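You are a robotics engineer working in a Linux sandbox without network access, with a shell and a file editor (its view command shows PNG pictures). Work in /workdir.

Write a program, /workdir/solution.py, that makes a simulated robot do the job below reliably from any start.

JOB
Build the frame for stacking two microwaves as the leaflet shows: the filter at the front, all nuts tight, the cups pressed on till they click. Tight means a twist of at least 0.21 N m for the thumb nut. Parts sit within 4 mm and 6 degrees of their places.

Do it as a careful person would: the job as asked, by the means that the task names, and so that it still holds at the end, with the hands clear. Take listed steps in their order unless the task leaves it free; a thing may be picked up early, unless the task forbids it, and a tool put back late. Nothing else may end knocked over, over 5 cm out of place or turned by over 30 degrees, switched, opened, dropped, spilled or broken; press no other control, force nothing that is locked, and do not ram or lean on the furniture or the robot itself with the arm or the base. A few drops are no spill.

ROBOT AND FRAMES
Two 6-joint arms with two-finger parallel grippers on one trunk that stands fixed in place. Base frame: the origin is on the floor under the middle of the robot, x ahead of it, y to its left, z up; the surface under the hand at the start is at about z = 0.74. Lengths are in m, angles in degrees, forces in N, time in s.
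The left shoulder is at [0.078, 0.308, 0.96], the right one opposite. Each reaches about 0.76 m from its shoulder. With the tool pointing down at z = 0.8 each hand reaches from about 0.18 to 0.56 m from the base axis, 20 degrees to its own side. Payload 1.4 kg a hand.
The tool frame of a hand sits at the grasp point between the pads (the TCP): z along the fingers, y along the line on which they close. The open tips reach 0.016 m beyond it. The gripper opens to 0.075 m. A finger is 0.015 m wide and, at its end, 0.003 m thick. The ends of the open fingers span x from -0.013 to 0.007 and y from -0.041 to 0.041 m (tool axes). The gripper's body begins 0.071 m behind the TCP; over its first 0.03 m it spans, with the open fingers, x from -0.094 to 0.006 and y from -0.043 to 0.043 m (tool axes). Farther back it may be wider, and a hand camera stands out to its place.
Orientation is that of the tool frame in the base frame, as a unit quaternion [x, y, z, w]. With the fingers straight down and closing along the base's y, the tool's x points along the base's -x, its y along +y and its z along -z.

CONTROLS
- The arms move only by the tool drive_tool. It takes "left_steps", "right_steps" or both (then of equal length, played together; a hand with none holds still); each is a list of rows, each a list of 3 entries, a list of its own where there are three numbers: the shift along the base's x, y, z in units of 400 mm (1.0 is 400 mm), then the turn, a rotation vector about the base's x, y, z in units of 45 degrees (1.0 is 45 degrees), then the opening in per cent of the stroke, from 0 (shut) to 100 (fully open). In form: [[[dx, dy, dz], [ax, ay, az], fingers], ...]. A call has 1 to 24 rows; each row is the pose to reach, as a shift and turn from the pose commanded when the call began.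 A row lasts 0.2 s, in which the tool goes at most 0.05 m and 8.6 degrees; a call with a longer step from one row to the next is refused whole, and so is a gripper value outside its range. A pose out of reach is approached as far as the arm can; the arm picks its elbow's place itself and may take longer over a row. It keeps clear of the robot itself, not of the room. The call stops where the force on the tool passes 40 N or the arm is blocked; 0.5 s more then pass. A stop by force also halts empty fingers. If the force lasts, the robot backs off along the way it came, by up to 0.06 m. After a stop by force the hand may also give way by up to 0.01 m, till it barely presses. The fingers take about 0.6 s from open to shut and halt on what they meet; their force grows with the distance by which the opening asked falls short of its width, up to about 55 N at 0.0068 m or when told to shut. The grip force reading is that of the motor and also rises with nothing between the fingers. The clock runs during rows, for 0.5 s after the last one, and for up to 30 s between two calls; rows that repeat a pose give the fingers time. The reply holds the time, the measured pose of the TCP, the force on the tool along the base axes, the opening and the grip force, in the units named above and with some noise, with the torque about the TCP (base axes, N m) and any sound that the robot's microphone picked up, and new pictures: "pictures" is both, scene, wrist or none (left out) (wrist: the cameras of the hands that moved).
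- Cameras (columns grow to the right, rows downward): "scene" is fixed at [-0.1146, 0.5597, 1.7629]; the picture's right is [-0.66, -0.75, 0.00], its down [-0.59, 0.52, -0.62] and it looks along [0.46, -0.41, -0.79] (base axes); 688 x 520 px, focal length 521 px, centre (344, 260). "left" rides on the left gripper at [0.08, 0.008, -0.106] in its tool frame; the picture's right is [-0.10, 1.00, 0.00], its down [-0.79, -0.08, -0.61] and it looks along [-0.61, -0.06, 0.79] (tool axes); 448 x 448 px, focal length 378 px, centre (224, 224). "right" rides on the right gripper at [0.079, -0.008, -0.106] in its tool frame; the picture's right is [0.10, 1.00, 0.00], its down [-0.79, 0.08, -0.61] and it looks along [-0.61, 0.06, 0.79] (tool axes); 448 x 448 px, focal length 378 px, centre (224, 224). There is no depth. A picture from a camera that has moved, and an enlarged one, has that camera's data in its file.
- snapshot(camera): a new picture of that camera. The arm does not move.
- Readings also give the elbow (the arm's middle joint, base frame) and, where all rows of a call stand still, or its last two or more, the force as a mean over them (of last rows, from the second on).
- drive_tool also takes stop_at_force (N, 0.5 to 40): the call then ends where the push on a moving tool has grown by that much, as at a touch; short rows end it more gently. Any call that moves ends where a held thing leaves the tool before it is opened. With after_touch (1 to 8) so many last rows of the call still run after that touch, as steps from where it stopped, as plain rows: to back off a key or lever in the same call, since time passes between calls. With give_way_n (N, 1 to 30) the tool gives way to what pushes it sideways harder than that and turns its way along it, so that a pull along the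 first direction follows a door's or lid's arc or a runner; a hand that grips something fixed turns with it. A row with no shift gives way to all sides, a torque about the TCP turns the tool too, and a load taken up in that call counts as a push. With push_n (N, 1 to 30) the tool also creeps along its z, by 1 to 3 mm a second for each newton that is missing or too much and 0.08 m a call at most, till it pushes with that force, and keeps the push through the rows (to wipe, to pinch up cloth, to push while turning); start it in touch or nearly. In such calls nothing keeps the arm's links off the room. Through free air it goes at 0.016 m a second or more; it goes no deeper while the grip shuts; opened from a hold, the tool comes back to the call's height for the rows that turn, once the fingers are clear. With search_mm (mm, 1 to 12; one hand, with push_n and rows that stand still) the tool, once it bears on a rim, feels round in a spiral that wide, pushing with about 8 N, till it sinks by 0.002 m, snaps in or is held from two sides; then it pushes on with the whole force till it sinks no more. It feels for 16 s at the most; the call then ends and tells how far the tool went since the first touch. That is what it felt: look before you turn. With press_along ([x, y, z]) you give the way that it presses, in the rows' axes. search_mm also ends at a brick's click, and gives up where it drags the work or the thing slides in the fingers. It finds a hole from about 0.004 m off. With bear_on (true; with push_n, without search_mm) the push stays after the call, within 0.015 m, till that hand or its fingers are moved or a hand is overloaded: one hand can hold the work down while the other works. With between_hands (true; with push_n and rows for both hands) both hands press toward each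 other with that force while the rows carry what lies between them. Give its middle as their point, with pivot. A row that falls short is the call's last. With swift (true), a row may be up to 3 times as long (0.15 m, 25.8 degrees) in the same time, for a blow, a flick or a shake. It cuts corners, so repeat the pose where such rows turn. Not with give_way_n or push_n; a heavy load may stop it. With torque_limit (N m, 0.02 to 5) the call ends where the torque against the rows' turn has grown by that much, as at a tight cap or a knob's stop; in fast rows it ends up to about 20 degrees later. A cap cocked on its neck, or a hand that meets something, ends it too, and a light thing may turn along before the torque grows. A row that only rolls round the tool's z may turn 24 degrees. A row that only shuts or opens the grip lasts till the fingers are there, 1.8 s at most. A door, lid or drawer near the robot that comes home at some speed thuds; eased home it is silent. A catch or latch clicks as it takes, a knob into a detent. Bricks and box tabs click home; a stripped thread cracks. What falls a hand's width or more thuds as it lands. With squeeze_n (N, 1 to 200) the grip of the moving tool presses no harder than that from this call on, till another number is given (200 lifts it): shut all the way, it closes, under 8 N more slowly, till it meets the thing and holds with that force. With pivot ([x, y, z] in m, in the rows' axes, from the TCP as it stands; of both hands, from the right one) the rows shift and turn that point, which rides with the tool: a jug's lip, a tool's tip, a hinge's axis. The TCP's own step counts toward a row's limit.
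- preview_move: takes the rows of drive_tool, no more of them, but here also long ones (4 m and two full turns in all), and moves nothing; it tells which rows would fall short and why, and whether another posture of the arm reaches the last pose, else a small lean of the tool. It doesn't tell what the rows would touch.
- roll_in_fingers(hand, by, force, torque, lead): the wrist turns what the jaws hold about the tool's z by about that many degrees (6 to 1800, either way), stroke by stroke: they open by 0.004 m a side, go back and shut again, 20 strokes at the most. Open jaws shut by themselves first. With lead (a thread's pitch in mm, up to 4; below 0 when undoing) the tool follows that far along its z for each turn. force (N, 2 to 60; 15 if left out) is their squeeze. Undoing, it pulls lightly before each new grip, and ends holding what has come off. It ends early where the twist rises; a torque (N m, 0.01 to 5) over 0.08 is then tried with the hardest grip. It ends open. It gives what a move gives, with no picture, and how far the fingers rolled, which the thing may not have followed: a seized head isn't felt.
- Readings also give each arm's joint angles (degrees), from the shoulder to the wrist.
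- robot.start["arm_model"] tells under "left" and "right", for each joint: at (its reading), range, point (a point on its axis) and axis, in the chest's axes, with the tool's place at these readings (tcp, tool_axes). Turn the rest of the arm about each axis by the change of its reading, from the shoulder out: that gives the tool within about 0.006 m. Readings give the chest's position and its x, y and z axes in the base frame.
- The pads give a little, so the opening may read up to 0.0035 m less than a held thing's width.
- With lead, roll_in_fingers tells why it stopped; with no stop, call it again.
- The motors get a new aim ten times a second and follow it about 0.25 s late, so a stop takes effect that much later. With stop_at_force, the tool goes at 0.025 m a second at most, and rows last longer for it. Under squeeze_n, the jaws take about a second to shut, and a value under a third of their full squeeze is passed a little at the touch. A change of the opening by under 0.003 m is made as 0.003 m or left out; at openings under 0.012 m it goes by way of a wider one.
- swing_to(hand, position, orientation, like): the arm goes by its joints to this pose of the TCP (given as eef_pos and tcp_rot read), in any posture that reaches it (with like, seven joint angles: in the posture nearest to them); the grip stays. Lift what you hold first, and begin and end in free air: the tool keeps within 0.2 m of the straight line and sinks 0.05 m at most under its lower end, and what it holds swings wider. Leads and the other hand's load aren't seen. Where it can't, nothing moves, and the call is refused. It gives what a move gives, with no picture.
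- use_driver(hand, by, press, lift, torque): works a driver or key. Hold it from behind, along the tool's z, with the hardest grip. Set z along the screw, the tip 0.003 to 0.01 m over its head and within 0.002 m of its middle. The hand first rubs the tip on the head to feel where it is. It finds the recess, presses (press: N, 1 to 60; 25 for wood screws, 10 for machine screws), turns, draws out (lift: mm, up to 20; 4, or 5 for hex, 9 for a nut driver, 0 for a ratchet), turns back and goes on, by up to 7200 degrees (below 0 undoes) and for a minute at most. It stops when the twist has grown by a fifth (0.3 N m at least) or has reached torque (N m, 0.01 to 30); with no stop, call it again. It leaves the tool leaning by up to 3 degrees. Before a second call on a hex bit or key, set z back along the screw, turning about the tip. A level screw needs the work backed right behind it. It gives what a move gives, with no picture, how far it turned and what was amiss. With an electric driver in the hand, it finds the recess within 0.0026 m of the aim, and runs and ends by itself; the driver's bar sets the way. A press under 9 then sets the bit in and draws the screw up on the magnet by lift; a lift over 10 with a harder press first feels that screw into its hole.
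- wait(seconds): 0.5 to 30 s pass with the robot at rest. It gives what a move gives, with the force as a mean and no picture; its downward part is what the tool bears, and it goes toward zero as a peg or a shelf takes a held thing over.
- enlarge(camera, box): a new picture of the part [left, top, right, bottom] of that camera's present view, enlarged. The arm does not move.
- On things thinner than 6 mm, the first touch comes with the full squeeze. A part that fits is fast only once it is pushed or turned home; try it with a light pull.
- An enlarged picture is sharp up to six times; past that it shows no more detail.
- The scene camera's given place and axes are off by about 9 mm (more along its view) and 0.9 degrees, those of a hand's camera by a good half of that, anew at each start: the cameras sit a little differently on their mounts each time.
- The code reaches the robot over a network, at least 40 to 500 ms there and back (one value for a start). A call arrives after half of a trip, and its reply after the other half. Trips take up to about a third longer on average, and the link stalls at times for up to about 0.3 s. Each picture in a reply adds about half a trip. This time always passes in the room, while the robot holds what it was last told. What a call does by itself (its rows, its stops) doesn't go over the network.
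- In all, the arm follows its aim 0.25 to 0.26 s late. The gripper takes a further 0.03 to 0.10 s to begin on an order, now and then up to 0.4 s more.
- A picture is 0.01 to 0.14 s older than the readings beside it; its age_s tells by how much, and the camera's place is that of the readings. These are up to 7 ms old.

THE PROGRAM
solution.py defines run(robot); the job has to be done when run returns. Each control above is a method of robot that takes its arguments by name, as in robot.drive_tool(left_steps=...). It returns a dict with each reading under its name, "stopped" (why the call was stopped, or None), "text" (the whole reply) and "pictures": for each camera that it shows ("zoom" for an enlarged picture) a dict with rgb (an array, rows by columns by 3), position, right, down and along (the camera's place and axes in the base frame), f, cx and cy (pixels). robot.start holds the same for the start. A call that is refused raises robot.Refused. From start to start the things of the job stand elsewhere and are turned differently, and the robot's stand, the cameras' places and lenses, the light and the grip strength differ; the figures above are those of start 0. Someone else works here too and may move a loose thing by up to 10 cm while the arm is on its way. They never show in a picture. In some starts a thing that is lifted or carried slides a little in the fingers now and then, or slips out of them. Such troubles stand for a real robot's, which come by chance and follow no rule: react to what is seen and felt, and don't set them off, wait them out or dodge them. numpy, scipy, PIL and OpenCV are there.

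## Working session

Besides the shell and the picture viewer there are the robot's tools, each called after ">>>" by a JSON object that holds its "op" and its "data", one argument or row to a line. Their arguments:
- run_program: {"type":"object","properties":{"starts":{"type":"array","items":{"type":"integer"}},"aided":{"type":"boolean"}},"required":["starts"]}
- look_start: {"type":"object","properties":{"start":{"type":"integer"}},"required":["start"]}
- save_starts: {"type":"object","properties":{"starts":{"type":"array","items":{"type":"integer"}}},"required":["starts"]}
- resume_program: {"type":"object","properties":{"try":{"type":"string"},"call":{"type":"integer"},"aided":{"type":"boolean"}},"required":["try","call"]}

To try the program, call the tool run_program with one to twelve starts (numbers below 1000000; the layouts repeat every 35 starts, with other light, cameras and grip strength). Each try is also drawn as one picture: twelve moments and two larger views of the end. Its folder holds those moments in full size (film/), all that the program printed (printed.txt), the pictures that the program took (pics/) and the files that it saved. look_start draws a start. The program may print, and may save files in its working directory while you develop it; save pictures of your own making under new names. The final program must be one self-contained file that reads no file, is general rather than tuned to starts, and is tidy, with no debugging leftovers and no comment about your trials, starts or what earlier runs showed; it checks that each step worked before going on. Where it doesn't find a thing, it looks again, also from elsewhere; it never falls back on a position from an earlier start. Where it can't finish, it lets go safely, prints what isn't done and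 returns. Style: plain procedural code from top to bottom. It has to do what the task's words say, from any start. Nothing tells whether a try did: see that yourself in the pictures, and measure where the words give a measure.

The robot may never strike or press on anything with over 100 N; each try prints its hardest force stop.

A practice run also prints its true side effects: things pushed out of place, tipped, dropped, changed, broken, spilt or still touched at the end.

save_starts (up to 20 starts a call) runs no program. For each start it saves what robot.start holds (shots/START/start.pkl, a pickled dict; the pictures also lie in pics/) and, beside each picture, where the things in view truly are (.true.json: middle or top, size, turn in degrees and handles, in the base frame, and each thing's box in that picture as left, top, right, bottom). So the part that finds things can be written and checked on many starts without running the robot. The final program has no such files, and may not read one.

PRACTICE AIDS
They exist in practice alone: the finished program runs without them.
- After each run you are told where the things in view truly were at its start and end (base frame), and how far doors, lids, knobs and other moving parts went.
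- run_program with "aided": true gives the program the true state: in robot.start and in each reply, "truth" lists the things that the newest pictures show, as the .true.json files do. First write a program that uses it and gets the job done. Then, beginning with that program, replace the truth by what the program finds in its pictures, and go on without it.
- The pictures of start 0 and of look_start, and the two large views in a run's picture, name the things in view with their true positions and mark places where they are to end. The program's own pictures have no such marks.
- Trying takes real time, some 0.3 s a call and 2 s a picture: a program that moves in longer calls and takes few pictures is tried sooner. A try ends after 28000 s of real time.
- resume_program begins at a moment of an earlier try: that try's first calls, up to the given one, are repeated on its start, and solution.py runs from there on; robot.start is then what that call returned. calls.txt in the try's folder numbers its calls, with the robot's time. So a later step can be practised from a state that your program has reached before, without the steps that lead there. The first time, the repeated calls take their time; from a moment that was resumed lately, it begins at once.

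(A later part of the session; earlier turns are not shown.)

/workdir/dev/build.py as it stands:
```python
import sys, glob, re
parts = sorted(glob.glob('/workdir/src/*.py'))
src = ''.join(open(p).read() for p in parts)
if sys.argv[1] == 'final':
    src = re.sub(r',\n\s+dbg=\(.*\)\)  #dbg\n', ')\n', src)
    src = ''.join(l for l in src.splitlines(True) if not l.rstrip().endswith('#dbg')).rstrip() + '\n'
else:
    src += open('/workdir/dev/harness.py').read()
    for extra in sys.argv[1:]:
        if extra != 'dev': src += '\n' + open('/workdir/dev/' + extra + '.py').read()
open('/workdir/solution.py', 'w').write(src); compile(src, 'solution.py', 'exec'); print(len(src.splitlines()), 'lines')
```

>>> {"op": "run_program", "data": {
  "starts": [30,31,32,33,34,55,59,61,64,82],
  "aided": false
}}

```text
start 30: the program ran to its end; ended at 2535 s after 1043 calls; force stops 0; side effects: none; picture: runs/055_start30/film.png
truly, at the start (base frame, m): stacking plate middle [0.445, -0.103, 0.781], turned -89.0 degrees; air filter middle [0.223, -0.071, 0.772], turned -93.0 degrees; short vent panel middle [0.422, 0.304, 0.772], turned -3.0 degrees; top rail middle [0.426, 0.229, 0.768], turned -93.0 degrees; rear stop middle [0.227, 0.493, 0.764], turned -38.0 degrees; corner pillar middle [0.25, 0.373, 0.77], turned -43.0 degrees; corner pillar middle [0.457, 0.529, 0.765], turned -164.0 degrees; long vent panel middle [0.659, -0.142, 0.772], turned -83.0 degrees; short vent panel middle [0.447, -0.496, 0.772], turned 1.0 degrees; top rail middle [0.454, -0.421, 0.768], turned -89.0 degrees; rear stop middle [0.376, -0.577, 0.772], turned 122.0 degrees; corner pillar middle [0.619, -0.496, 0.765], turned 161.0 degrees; corner pillar middle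 [0.357, -0.741, 0.765], turned -28.0 degrees; thumb nut middle [0.298, 0.437, 0.755], turned -90.0 degrees; foot cup middle [0.442, 0.433, 0.757], turned 35.0 degrees; thumb nut middle [0.363, 0.437, 0.755], turned -90.0 degrees
truly, at the end (base frame, m): stacking plate middle [0.445, -0.104, 0.781], turned -89.0 degrees; short vent panel middle [0.44, 0.127, 0.768], turned 1.0 degrees; top rail middle [0.456, 0.126, 0.802], turned -89.0 degrees; rear stop middle [0.658, 0.129, 0.819], turned -89.0 degrees; corner pillar middle [0.572, 0.129, 0.769], turned 91.0 degrees; corner pillar middle [0.311, 0.125, 0.769], turned 91.0 degrees; long vent panel middle [0.576, -0.1, 0.768], turned -89.0 degrees; short vent panel middle [0.447, -0.333, 0.768], turned 1.0 degrees; top rail middle [0.462, -0.334, 0.802], turned -89.0 degrees; rear stop middle [0.664, -0.331, 0.819], turned 91.0 degrees; corner pillar middle [0.578, -0.332, 0.769], turned 180.0 degrees; thumb nut middle [0.571, 0.128, 0.811], turned -55.0 degrees; foot cup middle [0.622, 0.128, 0.813], turned -119.0 degrees; foot cup middle [0.629, -0.332, 0.813], turned -77.0 degrees; thumb nut middle [0.578, -0.332, 0.811], turned -53.0 degrees; parts board middle [0.408, 0.405, 0.749], turned -90.0 degrees
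The frame is built.

start 31: the program ran to its end; ended at 2455 s after 1048 calls; force stops 0; side effects: none; picture: runs/055_start31/film.png
truly, at the start (base frame, m): stacking plate middle [0.453, 0.005, 0.781], turned -90.0 degrees; air filter middle [0.25, 0.04, 0.772], turned -92.0 degrees; short vent panel middle [0.415, 0.407, 0.772], turned 2.0 degrees; top rail middle [0.425, 0.332, 0.768], turned -88.0 degrees; rear stop middle [0.716, 0.421, 0.764], turned -123.0 degrees; corner pillar middle [0.233, 0.434, 0.765], turned -4.0 degrees; corner pillar middle [0.322, 0.655, 0.765], turned -4.0 degrees; long vent panel middle [0.678, 0.099, 0.772], turned -87.0 degrees; short vent panel middle [0.438, -0.393, 0.772], turned 2.0 degrees; top rail middle [0.443, -0.318, 0.768], turned -88.0 degrees; rear stop middle [0.252, -0.46, 0.764], turned -65.0 degrees; corner pillar middle [0.567, -0.463, 0.771], turned 97.0 degrees; corner pillar middle [0.679, -0.445, 0.765], turned -137.0 degrees; thumb nut middle [0.28, 0.558, 0.752], turned 112.0 degrees; foot cup middle [0.472, 0.564, 0.757], turned -89.0 degrees; thumb nut middle [0.345, 0.558, 0.755], turned 11.0 degrees
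truly, at the end (base frame, m): stacking plate middle [0.453, 0.005, 0.781], turned -90.0 degrees; air filter middle [0.323, 0.006, 0.768], turned -90.0 degrees; top rail middle [0.469, 0.234, 0.802], turned -90.0 degrees; rear stop middle [0.672, 0.232, 0.819], turned -90.0 degrees; corner pillar middle [0.585, 0.233, 0.769], turned -89.0 degrees; long vent panel middle [0.583, 0.003, 0.768], turned -90.0 degrees; short vent panel middle [0.451, -0.226, 0.768], turned 0.0 degrees; top rail middle [0.466, -0.226, 0.802], turned -90.0 degrees; rear stop middle [0.669, -0.228, 0.819], turned -90.0 degrees; corner pillar middle [0.321, -0.224, 0.769], turned 89.0 degrees; corner pillar middle [0.581, -0.226, 0.769], turned -90.0 degrees; foot cup middle [0.275, 0.235, 0.813], turned -97.0 degrees; thumb nut middle [0.584, 0.234, 0.811], turned 118.0 degrees; foot cup middle [0.635, 0.233, 0.813], turned -43.0 degrees; thumb nut middle [0.322, -0.225, 0.811], turned 76.0 degrees; foot cup middle [0.632, -0.227, 0.813], turned -59.0 degrees
The frame is built.

start 32: the program ran to its end; ended at 2643 s after 1075 calls; force stops 0; side effects: none; picture: runs/055_start32/film.png
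truly, at the start (base frame, m): stacking plate middle [0.505, 0.057, 0.781], turned -91.0 degrees; air filter middle [0.268, -0.008, 0.772], turned -97.0 degrees; short vent panel middle [0.488, 0.45, 0.772], turned 0.0 degrees; top rail middle [0.496, 0.375, 0.768], turned -90.0 degrees; rear stop middle [0.282, 0.476, 0.764], turned -119.0 degrees; corner pillar middle [0.381, 0.541, 0.773], turned 79.0 degrees; corner pillar middle [0.627, 0.61, 0.765], turned -157.0 degrees; long vent panel middle [0.73, 0.114, 0.772], turned -82.0 degrees; short vent panel middle [0.563, -0.332, 0.772], turned 2.0 degrees; top rail middle [0.568, -0.257, 0.768], turned -88.0 degrees; rear stop middle [0.685, -0.481, 0.764], turned -121.0 degrees; corner pillar middle [0.362, -0.614, 0.765], turned 123.0 degrees; corner pillar middle [0.289, -0.29, 0.765], turned 10.0 degrees; thumb nut middle [0.31, 0.612, 0.755], turned -80.0 degrees; foot cup middle [0.462, 0.642, 0.757], turned -80.0 degrees; thumb nut middle [0.374, 0.623, 0.755], turned -80.0 degrees
truly, at the end (base frame, m): stacking plate middle [0.505, 0.057, 0.781], turned -91.0 degrees; air filter middle [0.375, 0.057, 0.768], turned -91.0 degrees; short vent panel middle [0.506, 0.287, 0.768], turned -1.0 degrees; top rail middle [0.522, 0.286, 0.802], turned -91.0 degrees; rear stop middle [0.725, 0.283, 0.819], turned -91.0 degrees; corner pillar middle [0.638, 0.285, 0.769], turned 89.0 degrees; corner pillar middle [0.377, 0.288, 0.769], turned -179.0 degrees; long vent panel middle [0.635, 0.056, 0.768], turned -91.0 degrees; short vent panel middle [0.501, -0.174, 0.768], turned -1.0 degrees; top rail middle [0.516, -0.174, 0.802], turned -91.0 degrees; corner pillar middle [0.372, -0.172, 0.769], turned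 90.0 degrees; thumb nut middle [0.377, 0.288, 0.811], turned -124.0 degrees; foot cup middle [0.328, 0.288, 0.813], turned -85.0 degrees; thumb nut middle [0.637, 0.285, 0.811], turned -124.0 degrees; foot cup middle [0.688, 0.284, 0.813], turned 2.0 degrees; parts board middle [0.458, -0.455, 0.749], turned -90.0 degrees
The frame is built.

start 33: the program ran to its end; ended at 3162 s after 1465 calls; force stops 0; side effects: none; picture: runs/055_start33/film.png
truly, at the start (base frame, m): stacking plate middle [0.445, 0.012, 0.781], turned -91.0 degrees; air filter middle [0.217, -0.032, 0.772], turned -93.0 degrees; short vent panel middle [0.448, 0.402, 0.772], turned 3.0 degrees; top rail middle [0.46, 0.327, 0.768], turned -87.0 degrees; corner pillar middle [0.499, 0.641, 0.765], turned -97.0 degrees; corner pillar middle [0.347, 0.643, 0.765], turned 77.0 degrees; long vent panel middle [0.657, 0.007, 0.772], turned -82.0 degrees; short vent panel middle [0.425, -0.379, 0.772], turned 3.0 degrees; top rail middle [0.429, -0.304, 0.768], turned -87.0 degrees; rear stop middle [0.389, -0.667, 0.764], turned 95.0 degrees; corner pillar middle [0.236, -0.42, 0.765], turned 153.0 degrees; corner pillar middle [0.419, -0.46, 0.773], turned -94.0 degrees; thumb nut middle [0.227, 0.414, 0.747], turned -107.0 degrees; foot cup middle [0.453, 0.54, 0.757], turned -90.0 degrees; thumb nut middle [0.346, 0.532, 0.756], turned 165.0 degrees; foot cup middle [0.453, 0.47, 0.757], turned -90.0 degrees
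truly, at the end (base frame, m): stacking plate middle [0.445, 0.012, 0.781], turned -91.0 degrees; air filter middle [0.316, 0.014, 0.768], turned -91.0 degrees; short vent panel middle [0.447, 0.242, 0.768], turned 0.0 degrees; top rail middle [0.462, 0.241, 0.802], turned -91.0 degrees; corner pillar middle [0.577, 0.241, 0.769], turned -91.0 degrees; long vent panel middle [0.575, 0.012, 0.768], turned -91.0 degrees; short vent panel middle [0.442, -0.219, 0.768], turned -1.0 degrees; top rail middle [0.457, -0.219, 0.802], turned -91.0 degrees; rear stop middle [0.389, -0.667, 0.764], turned 95.0 degrees; corner pillar middle [0.313, -0.217, 0.769], turned 179.0 degrees; foot cup middle [0.269, 0.243, 0.813], turned -89.0 degrees; thumb nut middle [0.313, -0.217, 0.811], turned 113.0 degrees; foot cup middle [0.623, -0.22, 0.813], turned -71.0 degrees; foot cup middle [0.263, -0.217, 0.813], turned -97.0 degrees; parts board middle [0.406, 0.505, 0.749], turned -90.0 degrees; rail rest middle [0.422, -0.334, 0.751], turned -87.0 degrees
Stopped because no stop is to be found. Not fitted: stop.

start 34: the program ran to its end; ended at 3115 s after 1147 calls; force stops 1, the hardest at 40 N; side effects: none; picture: runs/055_start34/film.png
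truly, at the start (base frame, m): stacking plate middle [0.468, 0.064, 0.781], turned -90.0 degrees; air filter middle [0.265, 0.084, 0.772], turned -85.0 degrees; short vent panel middle [0.412, 0.454, 0.772], turned 1.0 degrees; top rail middle [0.422, 0.379, 0.768], turned -89.0 degrees; rear stop middle [0.565, 0.611, 0.772], turned 116.0 degrees; corner pillar middle [0.335, 0.707, 0.765], turned 102.0 degrees; corner pillar middle [0.677, 0.528, 0.765], turned -148.0 degrees; long vent panel middle [0.711, 0.029, 0.772], turned -97.0 degrees; short vent panel middle [0.576, -0.345, 0.772], turned -4.0 degrees; top rail middle [0.589, -0.271, 0.768], turned -94.0 degrees; rear stop middle [0.593, -0.53, 0.758], turned -111.0 degrees; corner pillar middle [0.609, -0.476, 0.765], turned 161.0 degrees; corner pillar middle [0.425, -0.603, 0.765], turned -31.0 degrees; thumb nut middle [0.348, 0.596, 0.756], turned 141.0 degrees; foot cup middle [0.487, 0.602, 0.757], turned -89.0 degrees; thumb nut middle [0.41, 0.604, 0.756], turned 41.0 degrees
truly, at the end (base frame, m): stacking plate middle [0.468, 0.064, 0.781], turned -90.0 degrees; air filter middle [0.337, 0.063, 0.768], turned -90.0 degrees; short vent panel middle [0.469, 0.294, 0.768], turned 0.0 degrees; top rail middle [0.482, 0.293, 0.802], turned -90.0 degrees; rear stop middle [0.685, 0.294, 0.819], turned 90.0 degrees; corner pillar middle [0.337, 0.294, 0.769], turned 90.0 degrees; corner pillar middle [0.598, 0.294, 0.769], turned -179.0 degrees; long vent panel middle [0.598, 0.064, 0.768], turned -90.0 degrees; short vent panel middle [0.466, -0.167, 0.768], turned 0.0 degrees; top rail middle [0.482, -0.167, 0.802], turned -90.0 degrees; rear stop middle [0.617, -0.551, 0.747], turned -12.0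 degrees; corner pillar middle [0.337, -0.167, 0.769], turned 1.0 degrees; thumb nut middle [0.338, 0.294, 0.811], turned 113.0 degrees; foot cup middle [0.289, 0.293, 0.813], turned -85.0 degrees; thumb nut middle [0.598, 0.294, 0.811], turned -25.0 degrees; foot cup middle [0.649, 0.293, 0.813], turned -128.0 degrees
Stopped because a stop is out of reach. Not fitted: stop.

start 55: the program ran to its end; ended at 2303 s after 1049 calls; force stops 0; side effects: stack rest long2 tipped; picture: runs/055_start55/film.png
truly, at the start (base frame, m): stacking plate middle [0.496, -0.061, 0.781], turned -87.0 degrees; air filter middle [0.268, -0.06, 0.772], turned -92.0 degrees; short vent panel middle [0.452, 0.354, 0.772], turned 0.0 degrees; top rail middle [0.46, 0.279, 0.768], turned -90.0 degrees; rear stop middle [0.498, 0.563, 0.764], turned -10.0 degrees; corner pillar middle [0.684, 0.405, 0.765], turned -34.0 degrees; corner pillar middle [0.272, 0.595, 0.765], turned -128.0 degrees; long vent panel middle [0.714, 0.069, 0.772], turned -90.0 degrees; short vent panel middle [0.407, -0.454, 0.772], turned -2.0 degrees; top rail middle [0.418, -0.379, 0.768], turned -92.0 degrees; rear stop middle [0.521, -0.686, 0.764], turned -11.0 degrees; corner pillar middle [0.279, -0.521, 0.765], turned -160.0 degrees; corner pillar middle [0.329, -0.713, 0.765], turned 151.0 degrees; thumb nut middle [0.32, 0.495, 0.756], turned -154.0 degrees; foot cup middle [0.486, 0.487, 0.757], turned -89.0 degrees; thumb nut middle [0.379, 0.481, 0.756], turned -121.0 degrees
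truly, at the end (base frame, m): stacking plate middle [0.497, -0.061, 0.781], turned -87.0 degrees; air filter middle [0.367, -0.068, 0.768], turned -87.0 degrees; short vent panel middle [0.487, 0.169, 0.768], turned 3.0 degrees; top rail middle [0.5, 0.169, 0.802], turned -87.0 degrees; rear stop middle [0.702, 0.179, 0.819], turned -89.0 degrees; corner pillar middle [0.616, 0.175, 0.769], turned -87.0 degrees; corner pillar middle [0.356, 0.163, 0.769], turned -176.0 degrees; long vent panel middle [0.627, -0.055, 0.768], turned -87.0 degrees; short vent panel middle [0.507, -0.291, 0.768], turned 3.0 degrees; top rail middle [0.522, -0.291, 0.802], turned -87.0 degrees; rear stop middle [0.724, -0.281, 0.819], turned 93.0 degrees; corner pillar middle [0.638, -0.285, 0.769], turned -177.0 degrees; corner pillar middle [0.377, -0.297, 0.769], turned -178.0 degrees; thumb nut middle [0.616, 0.175, 0.811], turned 177.0 degrees; foot cup middle [0.307, 0.16, 0.813], turned -82.0 degrees; thumb nut middle [0.356, 0.163, 0.811], turned -158.0 degrees
The frame is built.

start 59: the program ran to its end; ended at 2163 s after 763 calls; force stops 0; side effects: none; picture: runs/055_start59/film.png
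truly, at the start (base frame, m): stacking plate middle [0.396, -0.049, 0.781], turned -88.0 degrees; short vent panel middle [0.375, 0.348, 0.772], turned -1.0 degrees; top rail middle [0.382, 0.272, 0.768], turned -91.0 degrees; rear stop middle [0.584, 0.365, 0.764], turned -178.0 degrees; corner pillar middle [0.656, 0.422, 0.765], turned -108.0 degrees; corner pillar middle [0.71, 0.231, 0.765], turned 115.0 degrees; long vent panel middle [0.614, -0.083, 0.772], turned -92.0 degrees; short vent panel middle [0.408, -0.458, 0.772], turned -2.0 degrees; top rail middle [0.419, -0.383, 0.768], turned -92.0 degrees; rear stop middle [0.607, -0.545, 0.764], turned 170.0 degrees; corner pillar middle [0.419, -0.707, 0.765], turned -31.0 degrees; corner pillar middle [0.676, -0.432, 0.765], turned 84.0 degrees; thumb nut middle [0.197, 0.502, 0.756], turned 95.0 degrees; foot cup middle [0.352, 0.547, 0.757], turned -70.0 degrees; thumb nut middle [0.269, 0.514, 0.755], turned -70.0 degrees; foot cup middle [0.376, 0.481, 0.757], turned -70.0 degrees
truly, at the end (base frame, m): stacking plate middle [0.396, -0.049, 0.781], turned -88.0 degrees; air filter middle [0.169, -0.15, 0.772], turned -90.0 degrees; short vent panel middle [0.387, 0.18, 0.768], turned 2.0 degrees; top rail middle [0.382, 0.272, 0.768], turned -91.0 degrees; rear stop middle [0.584, 0.365, 0.764], turned -178.0 degrees; corner pillar middle [0.257, 0.175, 0.769], turned -178.0 degrees; long vent panel middle [0.525, -0.046, 0.768], turned -88.0 degrees; short vent panel middle [0.403, -0.28, 0.768], turned 2.0 degrees; top rail middle [0.419, -0.383, 0.768], turned -92.0 degrees; rear stop middle [0.607, -0.545, 0.764], turned 170.0 degrees; corner pillar middle [0.274, -0.284, 0.769], turned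 -89.0 degrees; corner pillar middle [0.534, -0.275, 0.769], turned 92.0 degrees; thumb nut middle [0.197, 0.502, 0.756], turned 95.0 degrees; foot cup middle [0.352, 0.547, 0.757], turned -70.0 degrees; thumb nut middle [0.269, 0.514, 0.755], turned -70.0 degrees; foot cup middle [0.376, 0.481, 0.757], turned -70.0 degrees
Stopped because a filter is out of reach. Not fitted: filter, rail, rail, nut, nut, nut, nut, cup, cup, cup, cup, stop, stop.

start 61: the program ran to its end; ended at 3255 s after 1134 calls; force stops 3, the hardest at 40 N; side effects: none; picture: runs/055_start61/film.png
truly, at the start (base frame, m): stacking plate middle [0.43, 0.018, 0.781], turned -90.0 degrees; air filter middle [0.207, -0.067, 0.772], turned -93.0 degrees; short vent panel middle [0.409, 0.404, 0.772], turned 1.0 degrees; top rail middle [0.419, 0.33, 0.768], turned -89.0 degrees; rear stop middle [0.755, 0.275, 0.764], turned 68.0 degrees; corner pillar middle [0.406, 0.649, 0.765], turned -46.0 degrees; corner pillar middle [0.621, 0.517, 0.765], turned 40.0 degrees; long vent panel middle [0.625, -0.015, 0.772], turned -90.0 degrees; short vent panel middle [0.505, -0.388, 0.772], turned -9.0 degrees; top rail middle [0.525, -0.315, 0.768], turned -99.0 degrees; rear stop middle [0.371, -0.557, 0.772], turned -80.0 degrees; corner pillar middle [0.322, -0.671, 0.765], turned 43.0 degrees; corner pillar middle [0.33, -0.487, 0.773], turned 143.0 degrees; thumb nut middle [0.236, 0.54, 0.753], turned 106.0 degrees; foot cup middle [0.428, 0.553, 0.757], turned -91.0 degrees; thumb nut middle [0.338, 0.551, 0.755], turned -91.0 degrees
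truly, at the end (base frame, m): stacking plate middle [0.43, 0.018, 0.781], turned -90.0 degrees; air filter middle [0.299, 0.016, 0.768], turned -90.0 degrees; top rail middle [0.442, 0.248, 0.802], turned -89.0 degrees; rear stop middle [0.764, 0.223, 0.747], turned 172.0 degrees; corner pillar middle [0.298, 0.247, 0.769], turned 0.0 degrees; long vent panel middle [0.56, 0.02, 0.768], turned -90.0 degrees; short vent panel middle [0.431, -0.213, 0.768], turned 0.0 degrees; top rail middle [0.446, -0.212, 0.802], turned -89.0 degrees; rear stop middle [0.371, -0.557, 0.772], turned -80.0 degrees; corner pillar middle [0.301, -0.213, 0.769], turned 1.0 degrees; corner pillar middle [0.562, -0.211, 0.769], turned -178.0 degrees; foot cup middle [0.249, 0.245, 0.813], turned -93.0 degrees; foot cup middle [0.609, 0.25, 0.813], turned -130.0 degrees; thumb nut middle [0.302, -0.213, 0.811], turned -3.0 degrees; foot cup middle [0.613, -0.211, 0.813], turned -70.0 degrees; thumb nut middle [0.562, -0.211, 0.811], turned -146.0 degrees
Stopped because a stop is out of reach. Not fitted: stop, stop.

start 64: the program ran to its end; ended at 2724 s after 1060 calls; force stops 1, the hardest at 40 N; side effects: none; picture: runs/055_start64/film.png
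truly, at the start (base frame, m): stacking plate middle [0.443, 0.104, 0.781], turned -89.0 degrees; air filter middle [0.235, 0.095, 0.772], turned -94.0 degrees; short vent panel middle [0.438, 0.5, 0.772], turned 0.0 degrees; top rail middle [0.447, 0.425, 0.768], turned -90.0 degrees; rear stop middle [0.726, 0.431, 0.764], turned -166.0 degrees; corner pillar middle [0.235, 0.542, 0.765], turned 125.0 degrees; corner pillar middle [0.404, 0.759, 0.765], turned 3.0 degrees; long vent panel middle [0.65, 0.168, 0.772], turned -85.0 degrees; short vent panel middle [0.483, -0.303, 0.772], turned 5.0 degrees; top rail middle [0.485, -0.227, 0.768], turned -85.0 degrees; rear stop middle [0.24, -0.34, 0.764], turned 34.0 degrees; corner pillar middle [0.27, -0.516, 0.765], turned -36.0 degrees; corner pillar middle [0.436, -0.574, 0.765], turned -170.0 degrees; thumb nut middle [0.35, 0.638, 0.755], turned -92.0 degrees; foot cup middle [0.505, 0.636, 0.757], turned -92.0 degrees; thumb nut middle [0.415, 0.636, 0.755], turned -92.0 degrees
truly, at the end (base frame, m): stacking plate middle [0.443, 0.104, 0.781], turned -89.0 degrees; air filter middle [0.313, 0.103, 0.768], turned -89.0 degrees; short vent panel middle [0.439, 0.335, 0.768], turned 1.0 degrees; top rail middle [0.454, 0.333, 0.802], turned -89.0 degrees; rear stop middle [0.736, 0.404, 0.747], turned -166.0 degrees; corner pillar middle [0.57, 0.336, 0.769], turned 91.0 degrees; corner pillar middle [0.31, 0.332, 0.769], turned 1.0 degrees; long vent panel middle [0.574, 0.107, 0.768], turned -89.0 degrees; short vent panel middle [0.445, -0.127, 0.768], turned 1.0 degrees; top rail middle [0.461, -0.127, 0.802], turned -89.0 degrees; rear stop middle [0.425, -0.026, 0.768], turned 90.0 degrees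; corner pillar middle [0.316, -0.128, 0.769], turned -179.0 degrees; thumb nut middle [0.31, 0.332, 0.811], turned -130.0 degrees; foot cup middle [0.261, 0.33, 0.813], turned -73.0 degrees; thumb nut middle [0.57, 0.336, 0.811], turned -136.0 degrees; foot cup middle [0.621, 0.336, 0.813], turned -94.0 degrees
Stopped because a stop is out of reach. Not fitted: stop, stop.

start 82: the program ran to its end; ended at 1048 s after 592 calls; force stops 0; side effects: stack rest long2 tipped; stack vent2 is still touched; picture: runs/055_start82/film.png
truly, at the start (base frame, m): stacking plate middle [0.49, 0.092, 0.781], turned -88.0 degrees; air filter middle [0.267, 0.011, 0.772], turned -92.0 degrees; short vent panel middle [0.469, 0.492, 0.772], turned 1.0 degrees; top rail middle [0.478, 0.417, 0.768], turned -89.0 degrees; rear stop middle [0.546, 0.557, 0.772], turned -27.0 degrees; corner pillar middle [0.326, 0.775, 0.765], turned 120.0 degrees; corner pillar middle [0.511, 0.732, 0.765], turned 46.0 degrees; long vent panel middle [0.717, 0.068, 0.772], turned -92.0 degrees; short vent panel middle [0.504, -0.295, 0.772], turned -1.0 degrees; top rail middle [0.514, -0.22, 0.768], turned -91.0 degrees; rear stop middle [0.441, -0.525, 0.764], turned -141.0 degrees; corner pillar middle [0.503, -0.544, 0.765], turned 13.0 degrees; corner pillar middle [0.72, -0.464, 0.765], turned 8.0 degrees; thumb nut middle [0.275, 0.635, 0.755], turned -165.0 degrees; foot cup middle [0.454, 0.628, 0.757], turned -89.0 degrees; thumb nut middle [0.374, 0.64, 0.755], turned 36.0 degrees
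truly, at the end (base frame, m): stacking plate middle [0.49, 0.092, 0.781], turned -88.0 degrees; air filter middle [0.267, 0.011, 0.772], turned -92.0 degrees; short vent panel middle [0.481, 0.322, 0.768], turned 2.0 degrees; top rail middle [0.478, 0.417, 0.768], turned -89.0 degrees; rear stop middle [0.546, 0.557, 0.772], turned -27.0 degrees; corner pillar middle [0.351, 0.317, 0.769], turned 92.0 degrees; corner pillar middle [0.611, 0.326, 0.769], turned 4.0 degrees; long vent panel middle [0.619, 0.097, 0.768], turned -88.0 degrees; short vent panel middle [0.249, -0.441, 1.069], turned -35.0 degrees; top rail middle [0.514, -0.22, 0.768], turned -91.0 degrees; rear stop middle [0.441, -0.525, 0.764], turned -141.0 degrees; corner pillar middle [0.367, -0.143, 0.769], turned 2.0 degrees; corner pillar middle [0.628, -0.133, 0.769], turned 2.0 degrees; thumb nut middle [0.275, 0.635, 0.755], turned -165.0 degrees; foot cup middle [0.454, 0.628, 0.757], turned -89.0 degrees; thumb nut middle [0.374, 0.64, 0.755], turned 36.0 degrees
```

```bash
cd /workdir; cp -r src /tmp/src055; python3 dev/build.py final; cp solution.py /tmp/final055.py; python3 dev/build.py dev; for s in 30 31 32 33 34 55 59 61 64 82; do echo "== $s"; grep -h "SETBACK\|FAILED\|ALL DONE" runs/055_start$s/log.txt | cut -c1-110 | head -30; done
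```

```text
2707 lines
2815 lines
== 30
[946 2267s] SETBACK a stop is not held properly
[1042 2531s] ALL DONE
== 31
[212 461s] SETBACK a long vent does not go in
[567 1226s] SETBACK the hand is stopped at a nut
[696 1565s] SETBACK a nut is not held properly
[1047 2451s] ALL DONE
== 32
[244 514s] SETBACK a long vent does not go in
[671 1552s] SETBACK a nut is not where it was
[994 2426s] SETBACK a pose is out of reach
[1074 2638s] ALL DONE
== 33
[894 1987s] SETBACK a stop is not held properly
[949 2154s] SETBACK a stop is not where it was
[953 2162s] SETBACK a stop is not where it was
[1022 2294s] SETBACK no stop is to be found
[1031 2313s] SETBACK a stop is not where it was
[1104 2453s] SETBACK no stop is to be found
[1172 2587s] SETBACK no stop is to be found
[1181 2604s] SETBACK a stop is not where it was
[1225 2691s] SETBACK a stop is not where it was
[1229 2700s] SETBACK a stop is not where it was
[1243 2726s] SETBACK a stop is not where it was
[1247 2735s] SETBACK a stop is not where it was
[1251 2744s] SETBACK a stop is not where it was
[1255 2752s] SETBACK a stop is not where it was
[1328 2894s] SETBACK no stop is to be found
[1396 3027s] SETBACK no stop is to be found
[1464 3156s] SETBACK no stop is to be found
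[1464 3156s] FAILED no stop is to be found
== 34
[85 194s] SETBACK a stop is not held properly
[91 224s] SETBACK a stop is out of reach
[256 552s] SETBACK a stop is out of reach
[370 783s] SETBACK a stop is out of reach
[421 906s] SETBACK a stop is out of reach
[470 1021s] SETBACK a stop is not held properly
[476 1046s] SETBACK a stop is out of reach
[737 1779s] SETBACK the hand is stopped at a nut
[1056 2518s] SETBACK a stop is out of reach
[1062 2558s] SETBACK a stop is out of reach
[1068 2594s] SETBACK a stop is out of reach
[1074 2634s] SETBACK a stop is out of reach
[1080 2674s] SETBACK a stop is out of reach
[1086 2715s] SETBACK a stop is out of reach
[1092 2756s] SETBACK a stop is out of reach
[1098 2796s] SETBACK a stop is out of reach
[1104 2835s] SETBACK a stop is out of reach
[1110 2875s] SETBACK a stop is out of reach
[1116 2912s] SETBACK a stop is out of reach
[1122 2950s] SETBACK a stop is out of reach
[1128 2988s] SETBACK a stop is out of reach
[1134 3027s] SETBACK a stop is out of reach
[1140 3065s] SETBACK a stop is out of reach
[1146 3102s] SETBACK a stop is out of reach
[1146 3102s] FAILED a stop is out of reach
== 55
[76 156s] SETBACK a pillar is not where it was
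[82 173s] SETBACK a pillar is not where it was
[84 179s] SETBACK a pillar is not where it was
[119 271s] SETBACK a pillar is not where it was
[436 851s] SETBACK a filter does not go in
[1048 2298s] ALL DONE
== 59
[82 197s] SETBACK a pillar is not held properly
[96 228s] SETBACK a pillar is not held properly
[108 255s] SETBACK a pillar slipped out of the fingers
[166 384s] SETBACK a pillar slipped out of the fingers
[373 839s] SETBACK a filter is out of reach
[391 903s] SETBACK a filter is out of reach
[409 967s] SETBACK a filter is out of reach
[431 1052s] SETBACK a filter is out of reach
[455 1132s] SETBACK a filter is out of reach
[478 1210s] SETBACK a filter is out of reach
[511 1316s] SETBACK a filter is out of reach
[533 1397s] SETBACK a filter is out of reach
[563 1495s] SETBACK a filter is out of reach
[581 1557s] SETBACK a filter is out of reach
[613 1663s] SETBACK a filter is out of reach
[635 1745s] SETBACK a filter is out of reach
[656 1822s] SETBACK a filter is out of reach
[707 1973s] SETBACK a filter is out of reach
[744 2088s] SETBACK a filter is out of reach
[762 2155s] SETBACK a filter is out of reach
[762 2155s] FAILED a filter is out of reach
== 61
[732 1857s] SETBACK the hand is stopped at a nut
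[741 1900s] SETBACK the hand is stopped at a nut
[871 2290s] SETBACK a cup does not sit in its place
[1027 2657s] SETBACK a stop slipped out of the fingers
[1046 2727s] SETBACK a stop is not held properly
[1053 2760s] SETBACK a stop is out of reach
[1059 2796s] SETBACK a stop is out of reach
[1065 2833s] SETBACK a stop is out of reach
[1071 2870s] SETBACK a stop is out of reach
[1077 2907s] SETBACK a stop is out of reach
[1083 2943s] SETBACK a stop is out of reach
[1089 2979s] SETBACK a stop is out of reach
[1095 3016s] SETBACK a stop is out of reach
[1101 3055s] SETBACK a stop is out of reach
[1107 3094s] SETBACK a stop is out of reach
[1113 3130s] SETBACK a stop is out of reach
[1121 3175s] SETBACK a stop is not where it was
[1127 3204s] SETBACK a stop is out of reach
[1133 3242s] SETBACK a stop is out of reach
[1133 3242s] FAILED a stop is out of reach
== 64
[141 306s] SETBACK a pillar is not where it was
[609 1310s] SETBACK a nut slipped out of the fingers
[669 1508s] SETBACK the hand is stopped at a nut
[971 2193s] SETBACK a stop is not held properly
[977 2219s] SETBACK a stop is out of reach
[983 2253s] SETBACK a stop is out of reach
[989 2288s] SETBACK a stop is out of reach
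[995 2325s] SETBACK a stop is out of reach
[1001 2358s] SETBACK a stop is out of reach
[1005 2390s] SETBACK a stop is out of reach
[1011 2426s] SETBACK a stop is out of reach
[1017 2461s] SETBACK a stop is out of reach
[1023 2497s] SETBACK a stop is out of reach
[1029 2532s] SETBACK a stop is out of reach
[1035 2567s] SETBACK a stop is out of reach
[1041 2604s] SETBACK a stop is out of reach
[1047 2640s] SETBACK a stop is out of reach
[1053 2676s] SETBACK a stop is out of reach
[1059 2711s] SETBACK a stop is out of reach
[1059 2711s] FAILED a stop is out of reach
== 82
[132 280s] SETBACK a pillar is not held properly
[134 282s] SETBACK a pillar is not where it was
[136 293s] SETBACK a pillar is not where it was
[148 320s] SETBACK a pillar slipped out of the fingers
[194 435s] SETBACK a pillar does not sit in its place
[285 583s] SETBACK a long vent does not go in
[339 651s] SETBACK a long vent does not go in
[380 707s] SETBACK a long vent does not go in
[505 919s] SETBACK a pose is out of reach
[511 927s] SETBACK a pose is out of reach
[517 936s] SETBACK a pose is out of reach
[523 944s] SETBACK a pose is out of reach
[529 952s] SETBACK a pose is out of reach
[535 961s] SETBACK a pose is out of reach
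[541 969s] SETBACK a pose is out of reach
[547 978s] SETBACK a pose is out of reach
[553 986s] SETBACK a pose is out of reach
[559 995s] SETBACK a pose is out of reach
[565 1003s] SETBACK a pose is out of reach
[571 1012s] SETBACK a pose is out of reach
[577 1020s] SETBACK a pose is out of reach
[583 1028s] SETBACK a pose is out of reach
[589 1036s] SETBACK a pose is out of reach
[589 1036s] FAILED Traceback (most recent call last):
```

```bash
cd /workdir; cat dev/lg.sh; cat dev/lib.py | head -60; cat src/60_survey.py
```

```text
#!/bin/bash
# lg.sh run from to [pattern of see lines to keep]
d=$(ls -d /workdir/runs/$1* | head -1)
awk -v a=${2:-0} -v b=${3:-99999} -v p="${4:-NOTHING}" '{n=substr($1,2)+0} /^\[/{keep=(n>=a&&n<=b)} keep&&($3!="see"||$0~p)&&($3!="hover"||"hover"~p){print}' $d/log.txt | sed 's/  */ /g; s/array//g; s/\([0-9]\.[0-9][0-9]\)[0-9]*/\1/g' | cut -c1-150
import glob as _g
exec(''.join(open(p).read() for p in sorted(_g.glob('/workdir/src/*.py'))) + open('/workdir/dev/harness.py').read())
def log(*a): print(*a)
def many(path):
    out = []
    if os.path.exists(path):
        with open(path, 'rb') as f:
            while True:
                try: out.append(pickle.load(f))
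                except EOFError: break
    return out
def rundir(r): return (_g.glob('/workdir/runs/%s' % r) or sorted(_g.glob('/workdir/runs/%s*' % r)))[0]
def load_view(run, vid):
    d = pickle.load(open('%s/v/%04d.pkl' % (rundir(run), int(vid)), 'rb')); restore(d['state'])
    v = make_view(dict(rgb=cv2.imdecode(d['png'], 1), f=d['f'], cx=d['centre'][0], cy=d['centre'][1]), d['camera']); v['id'] = '%04d' % int(vid)
    return v
def view_ids(run): return sorted(int(os.path.basename(p)[:4]) for p in _g.glob(rundir(run) + '/v/*.pkl'))
def dots(img, U, col, sc, r=0.6):
    for u in U: cv2.circle(img, tuple(np.round((u * sc - 0.5) * 16).astype(int).tolist()), int(16 * r), col, -1, cv2.LINE_AA, 4)
def overlay(view, fits, sc=1.0):
    img = cv2.resize(np.ascontiguousarray(view['rgb']), None, fx=sc, fy=sc, interpolation=cv2.INTER_CUBIC if sc > 1 else cv2.INTER_AREA)
    for f in fits:
        U = project(view, moved(f['pose'], f['dbg'][2])); g = f['dbg'][1]
        dots(img, U[g], (0, 255, 0) if f.get('found', True) else (255, 255, 0), sc); dots(img, U[~g], (255, 0, 255), sc)
    cv2.putText(img, view.get('id', ''), (2, 12), 0, 0.45, (255, 255, 0), 1)
    return img
def sheet(imgs, cols, out='/workdir/m.png'):
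    h = max(i.shape[0] for i in imgs); w = max(i.shape[1] for i in imgs); cols = min(cols, len(imgs))
    W = np.zeros((h * ((len(imgs) + cols - 1) // cols), w * cols, 3), np.uint8)
    for k, i in enumerate(imgs): W[h * (k // cols):h * (k // cols) + i.shape[0], w * (k % cols):w * (k % cols) + i.shape[1]] = i
    cv2.imwrite(out, W[..., ::-1])
def dbg_sight(view, name, fit, found):
    if fit:
        view.setdefault('fits', []).append(dict(fit, found=found, name=name))
        if VERBOSE[0]: print('  see', view.get('id'), name, found, 'sup %.2f n %d sur %.1f' % (fit['support'], fit['count'], fit['surprise']), fmt(untwist(inverse(inverse(where(view['camera'])) @ where(name)) @ fit['pose'])), fit.get('note', ''))
def dbg_view(view): pass
def plot(series, w=440, h=300, title=''):
    img = np.full((h, w, 3), 255, np.uint8); X = np.concatenate([s[0] for s in series]); Y = np.concatenate([s[1] for s in series])
    x0, x1, y0, y1 = X.min(), X.max() + 1e-9, Y.min(), Y.max() + 1e-9
    f = lambda x, y: (int(45 + (x - x0) / (x1 - x0) * (w - 55)), int(h - 20 - (y - y0) / (y1 - y0) * (h - 40)))
    for y in np.linspace(y0, y1, 5): cv2.line(img, f(x0, y), f(x1, y), (225, 225, 225)); cv2.putText(img, '%.2f' % y, (0, f(x0, y)[1] + 4), 0, 0.38, (0, 0, 0))
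    for x in np.linspace(x0, x1, 5): cv2.line(img, f(x, y0), f(x, y1), (225, 225, 225)); cv2.putText(img, '%.2f' % x, (f(x, y0)[0] - 22, h - 4), 0, 0.38, (0, 0, 0))
    for s, c in zip(series, [(220, 0, 0), (0, 0, 220), (0, 150, 0), (200, 120, 0), (150, 0, 150), (0, 150, 150)] * 9):
        P = [f(x, y) for x, y in zip(s[0], s[1])]
        for p in P: cv2.circle(img, p, 2, c, -1)
        if len(s) > 2:
            for a, b in zip(P[:-1], P[1:]): cv2.line(img, a, b, c, 1, cv2.LINE_AA)
    cv2.putText(img, title, (50, 12), 0, 0.45, (0, 0, 0)); return img

VERBOSE = [True]
def replay_view(run, i):
    """Loads a view but keeps the present filter, taking over only the arms' postures."""
    keep = state(); v = load_view(run, i); post = {h: {k: ARM[h][k] for k in POSTURE + ('opening', 'read')} for h in ARM}; restore(keep)
    for h, arm in ARM.items():
        k = np.exp(-np.linalg.norm(post[h]['q'] - arm['q']) / 40); w = slice(arm['columns'].stop - 6, arm['columns'].stop)
        FILTER['cov'][w] *= k; FILTER['cov'][:, w] *= k; FILTER['cov'][w, w] += np.diag(WANDER ** 2 * (1 - k ** 2)); arm['terms'][-6:] *= k; arm.update(post[h])
    return v
sys_path = __import__('sys').path; sys_path.insert(0, '/workdir/dev')
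from tab import truth as start_truth
TRUE_NAME = {'pillar': 'corner pillar', 'nut': 'thumb nut', 'cup': 'foot cup', 'stop': 'rear stop', 'rail': 'top rail', 'short vent': 'short vent panel', 'long vent': 'long vent panel', 'filter': 'air filter', 'plate': 'stacking plate'}
# ---------------------------------------------------------------- finding the plate and calibrating

# Point of the plate, distance, yaw, tilt and sideways tilt of the left hand's views of it.
PLATE_VIEWS = [((-0.09, 0.03), 0.36, -50, -10, 0), ((-0.1, 0.17), 0.27, -10, -20, 0), ((-0.1, 0.15), 0.3, -100, -15, 0),
               ((0.1, 0.18), 0.3, -50, 0, 0), ((0.12, 0.2), 0.28, 15, 15, 0), ((0.1, 0.2), 0.3, -10, 0, 25),
               ((-0.09, 0.17), 0.27, 45, -10, 0), ((0.0, 0.15), 0.33, -20, 0, -25), ((-0.1, -0.12), 0.33, -75, 20, 0)]


def label_in(view):
    """The plate's pose in the room as its red label gives it, or None."""
    mask = cv2.morphologyEx(np.uint8(colour_mask(view, 'red')), cv2.MORPH_CLOSE, np.ones((9, 9), np.uint8))
    for contour in cv2.findContours(mask, cv2.RETR_EXTERNAL, cv2.CHAIN_APPROX_NONE)[0]:
        points = on_level(view, contour[:, 0] + 0.5, TABLE + 3 * MM)
        (x, y), (narrow, wide), angle = cv2.minAreaRect(np.float32(points[:, :2]))
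        if narrow > wide:
            narrow, wide, angle = wide, narrow, angle + 90
        pose = shift(x, y, TABLE) @ turn(2, (angle + 90) % 180 - 90) @ shift(0.09)
        near = np.linalg.norm((pose - where('plate'))[:2, 3]) < 0.06 + 3 * math.sqrt(doubt('plate', None)[0, 0])
        if 0.03 < narrow < 0.055 and 0.115 < wide < 0.17 and near and cv2.contourArea(contour) > 3000:
            return pose
    return None


def calibrate(robot):
    """Finds the plate, and the errors of both arms and cameras from views of it."""
    prior = (FILTER['cov'].copy(), {name: body['pose'] for name, body in BODY.items()},
             {hand: arm['terms'].copy() for hand, arm in ARM.items()})
    sightings = []

    def note(hand, fit):
        sightings.append((hand, {key: ARM[hand][key] for key in POSTURE}, fit))
        adjust(prior, sightings)

    for hand, s in SIDE.items():
        park(robot, OTHER[hand])
        for x, y in ((0.34, 0), (0.3, 0.12), (0.3, -0.12), (0.42, 0.1), (0.42, -0.1)):
            target = moved(where('plate'), (-0.09, 0, 0)) if sightings else (x, y, TABLE)
            view = look(robot, hand, target, 0.36, -50 * s, -10)
            pose = view and label_in(view)
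            if pose is not None:
                label = adjoint(shift(-0.09))
                note(hand, dict(pose=inverse(where(view['camera'])) @ pose, pull=np.zeros(6),
                                information=np.linalg.inv(label @ spread(4, 4, 15, 30, 30, 2.5) @ label.T)))
                break
        if not sightings:
            raise Setback('the plate is not to be seen')
        seen = 0
        for number, ((x, y), distance, yaw, tilt, side) in enumerate(PLATE_VIEWS * 2):
            if number:
                view = look(robot, hand, moved(where('plate'), (x, s * y, 0.01)), distance, s * yaw, tilt, s * side)
            fit = view and match(view, 'plate')
            dbg_sight(view, 'plate', fit, fit and fit['support'] > 0.78)  #dbg
            if fit and fit['support'] > 0.78:
                note(hand, fit)
                seen += 1
            if seen >= 7 and number >= len(PLATE_VIEWS) - 1:
                break
        if seen < 4:
            raise Setback('the %s hand cannot make out the plate' % hand)


# ---------------------------------------------------------------- looking over the table

# Point beside the plate, yaw and tilt of the left hand's views of its side of the table.
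TABLE_VIEWS = [((-0.2, 0.38), 25, -20), ((-0.2, 0.62), 40, -20), ((0.02, 0.62), 30, -20), ((0.0, 0.4), 80, 0),
               ((0.22, 0.52), 15, -10), ((0.22, 0.28), 0, -10), ((0.22, 0.1), -15, 0), ((-0.22, 0.1), -100, -10)]
# Where to begin the search for a long part: its place beside the plate, and the reach of the search.
LONG_PARTS = {'rail': (shift(0, 0.32), (0.22, 0.08, 25)), 'short vent': (shift(0, 0.075), (0.08, 0.02, 6)),
              'long vent': (shift(0.23) @ turn(2, 90), (0.2, 0.08, 25)),
              'filter': (shift(-0.22) @ turn(2, 90), (0.2, 0.08, 25))}


def views_of_table(robot, hand, scatter=0.0):
    """Pictures of one side of the table, one after the other, from places that scatter by so much."""
    s = SIDE[hand]
    park(robot, OTHER[hand])
    for (x, y), yaw, tilt in TABLE_VIEWS:
        dx, dy, more_yaw = RANDOM.normal(0, (1, 1, 400)) * scatter
        view = look(robot, hand, moved(where('plate'), (x + dx, s * y + dy, 0)), 0.42, s * yaw + more_yaw, tilt)
        if view:
            review(view)
            yield view


def enter_long(evidence, kind, near, reach, rests):
    """Enters the long part of this kind that the evidence shows near a place; gives its name or None."""
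    near = shift(near[0, 3], near[1, 3], TABLE) @ turn(2, math.atan2(near[1, 0], near[0, 0]) / DEG)
    score, pose = max((long_guess(evidence, kind, rest, near, reach) for rest in rests), key=lambda guess: guess[0])
    dbg_log('long', kind, score, None if pose is None else pose[:3, 3])  #dbg
    if score < 0.08:
        return None
    name = new_name(kind)
    put_body(name, kind, None, pose, spread(6, 3, 3, 2, 0.7, 1))
    return name


def survey(robot):
    """Finds the parts that lie round the plate."""
    evidence = [evidence_in(view) for hand in ('right', 'left') for view in views_of_table(robot, hand)]
    for s in (1, -1):
        place, reach = LONG_PARTS['rail']
        rail = enter_long(evidence, 'rail', where('plate') @ shift(y=s * place[1, 3]), reach, RESTS['rail'][:1])
        if rail:
            place, reach = LONG_PARTS['short vent']
            enter_long(evidence, 'short vent', where(rail) @ shift(y=s * place[1, 3]), reach, PANEL_RESTS[:1])
    for kind in ('long vent', 'filter'):
        place, reach = LONG_PARTS[kind]
        enter_long(evidence, kind, where('plate') @ place, reach, PANEL_RESTS[:1])


def look_from_shoulder(robot, hand, point, distance, name=None, more_yaw=0.0):
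    """A picture of a point from the side on which the hand's shoulder lies."""
    x, y = point[0] - 0.06, point[1] - 0.3 * SIDE[hand]
    tilt = float(np.clip((math.hypot(x, y) - 0.5) * 100, -20, 20))
    return look(robot, hand, point, distance, math.atan2(y, x) / DEG + more_yaw, tilt, name=name)


def search_long(robot, kind, near, reach):
    """Looks for a long part round a place from several sides; gives its name or None."""
    evidence = []
    for hand in SIDE:
        if SIDE[hand] * near[1, 3] > -0.2:
            park(robot, OTHER[hand])
            for along, more_yaw in ((-0.3, -30), (0.3, 30), (0, 0)):
                point = moved(near, (along * SHAPE[kind]['size'], 0, 0))
                view = look_from_shoulder(robot, hand, (*point[:2], TABLE), 0.42, more_yaw=more_yaw)
                if view:
                    evidence.append(evidence_in(view))
    return enter_long(evidence, kind, near, reach, RESTS[kind])
```

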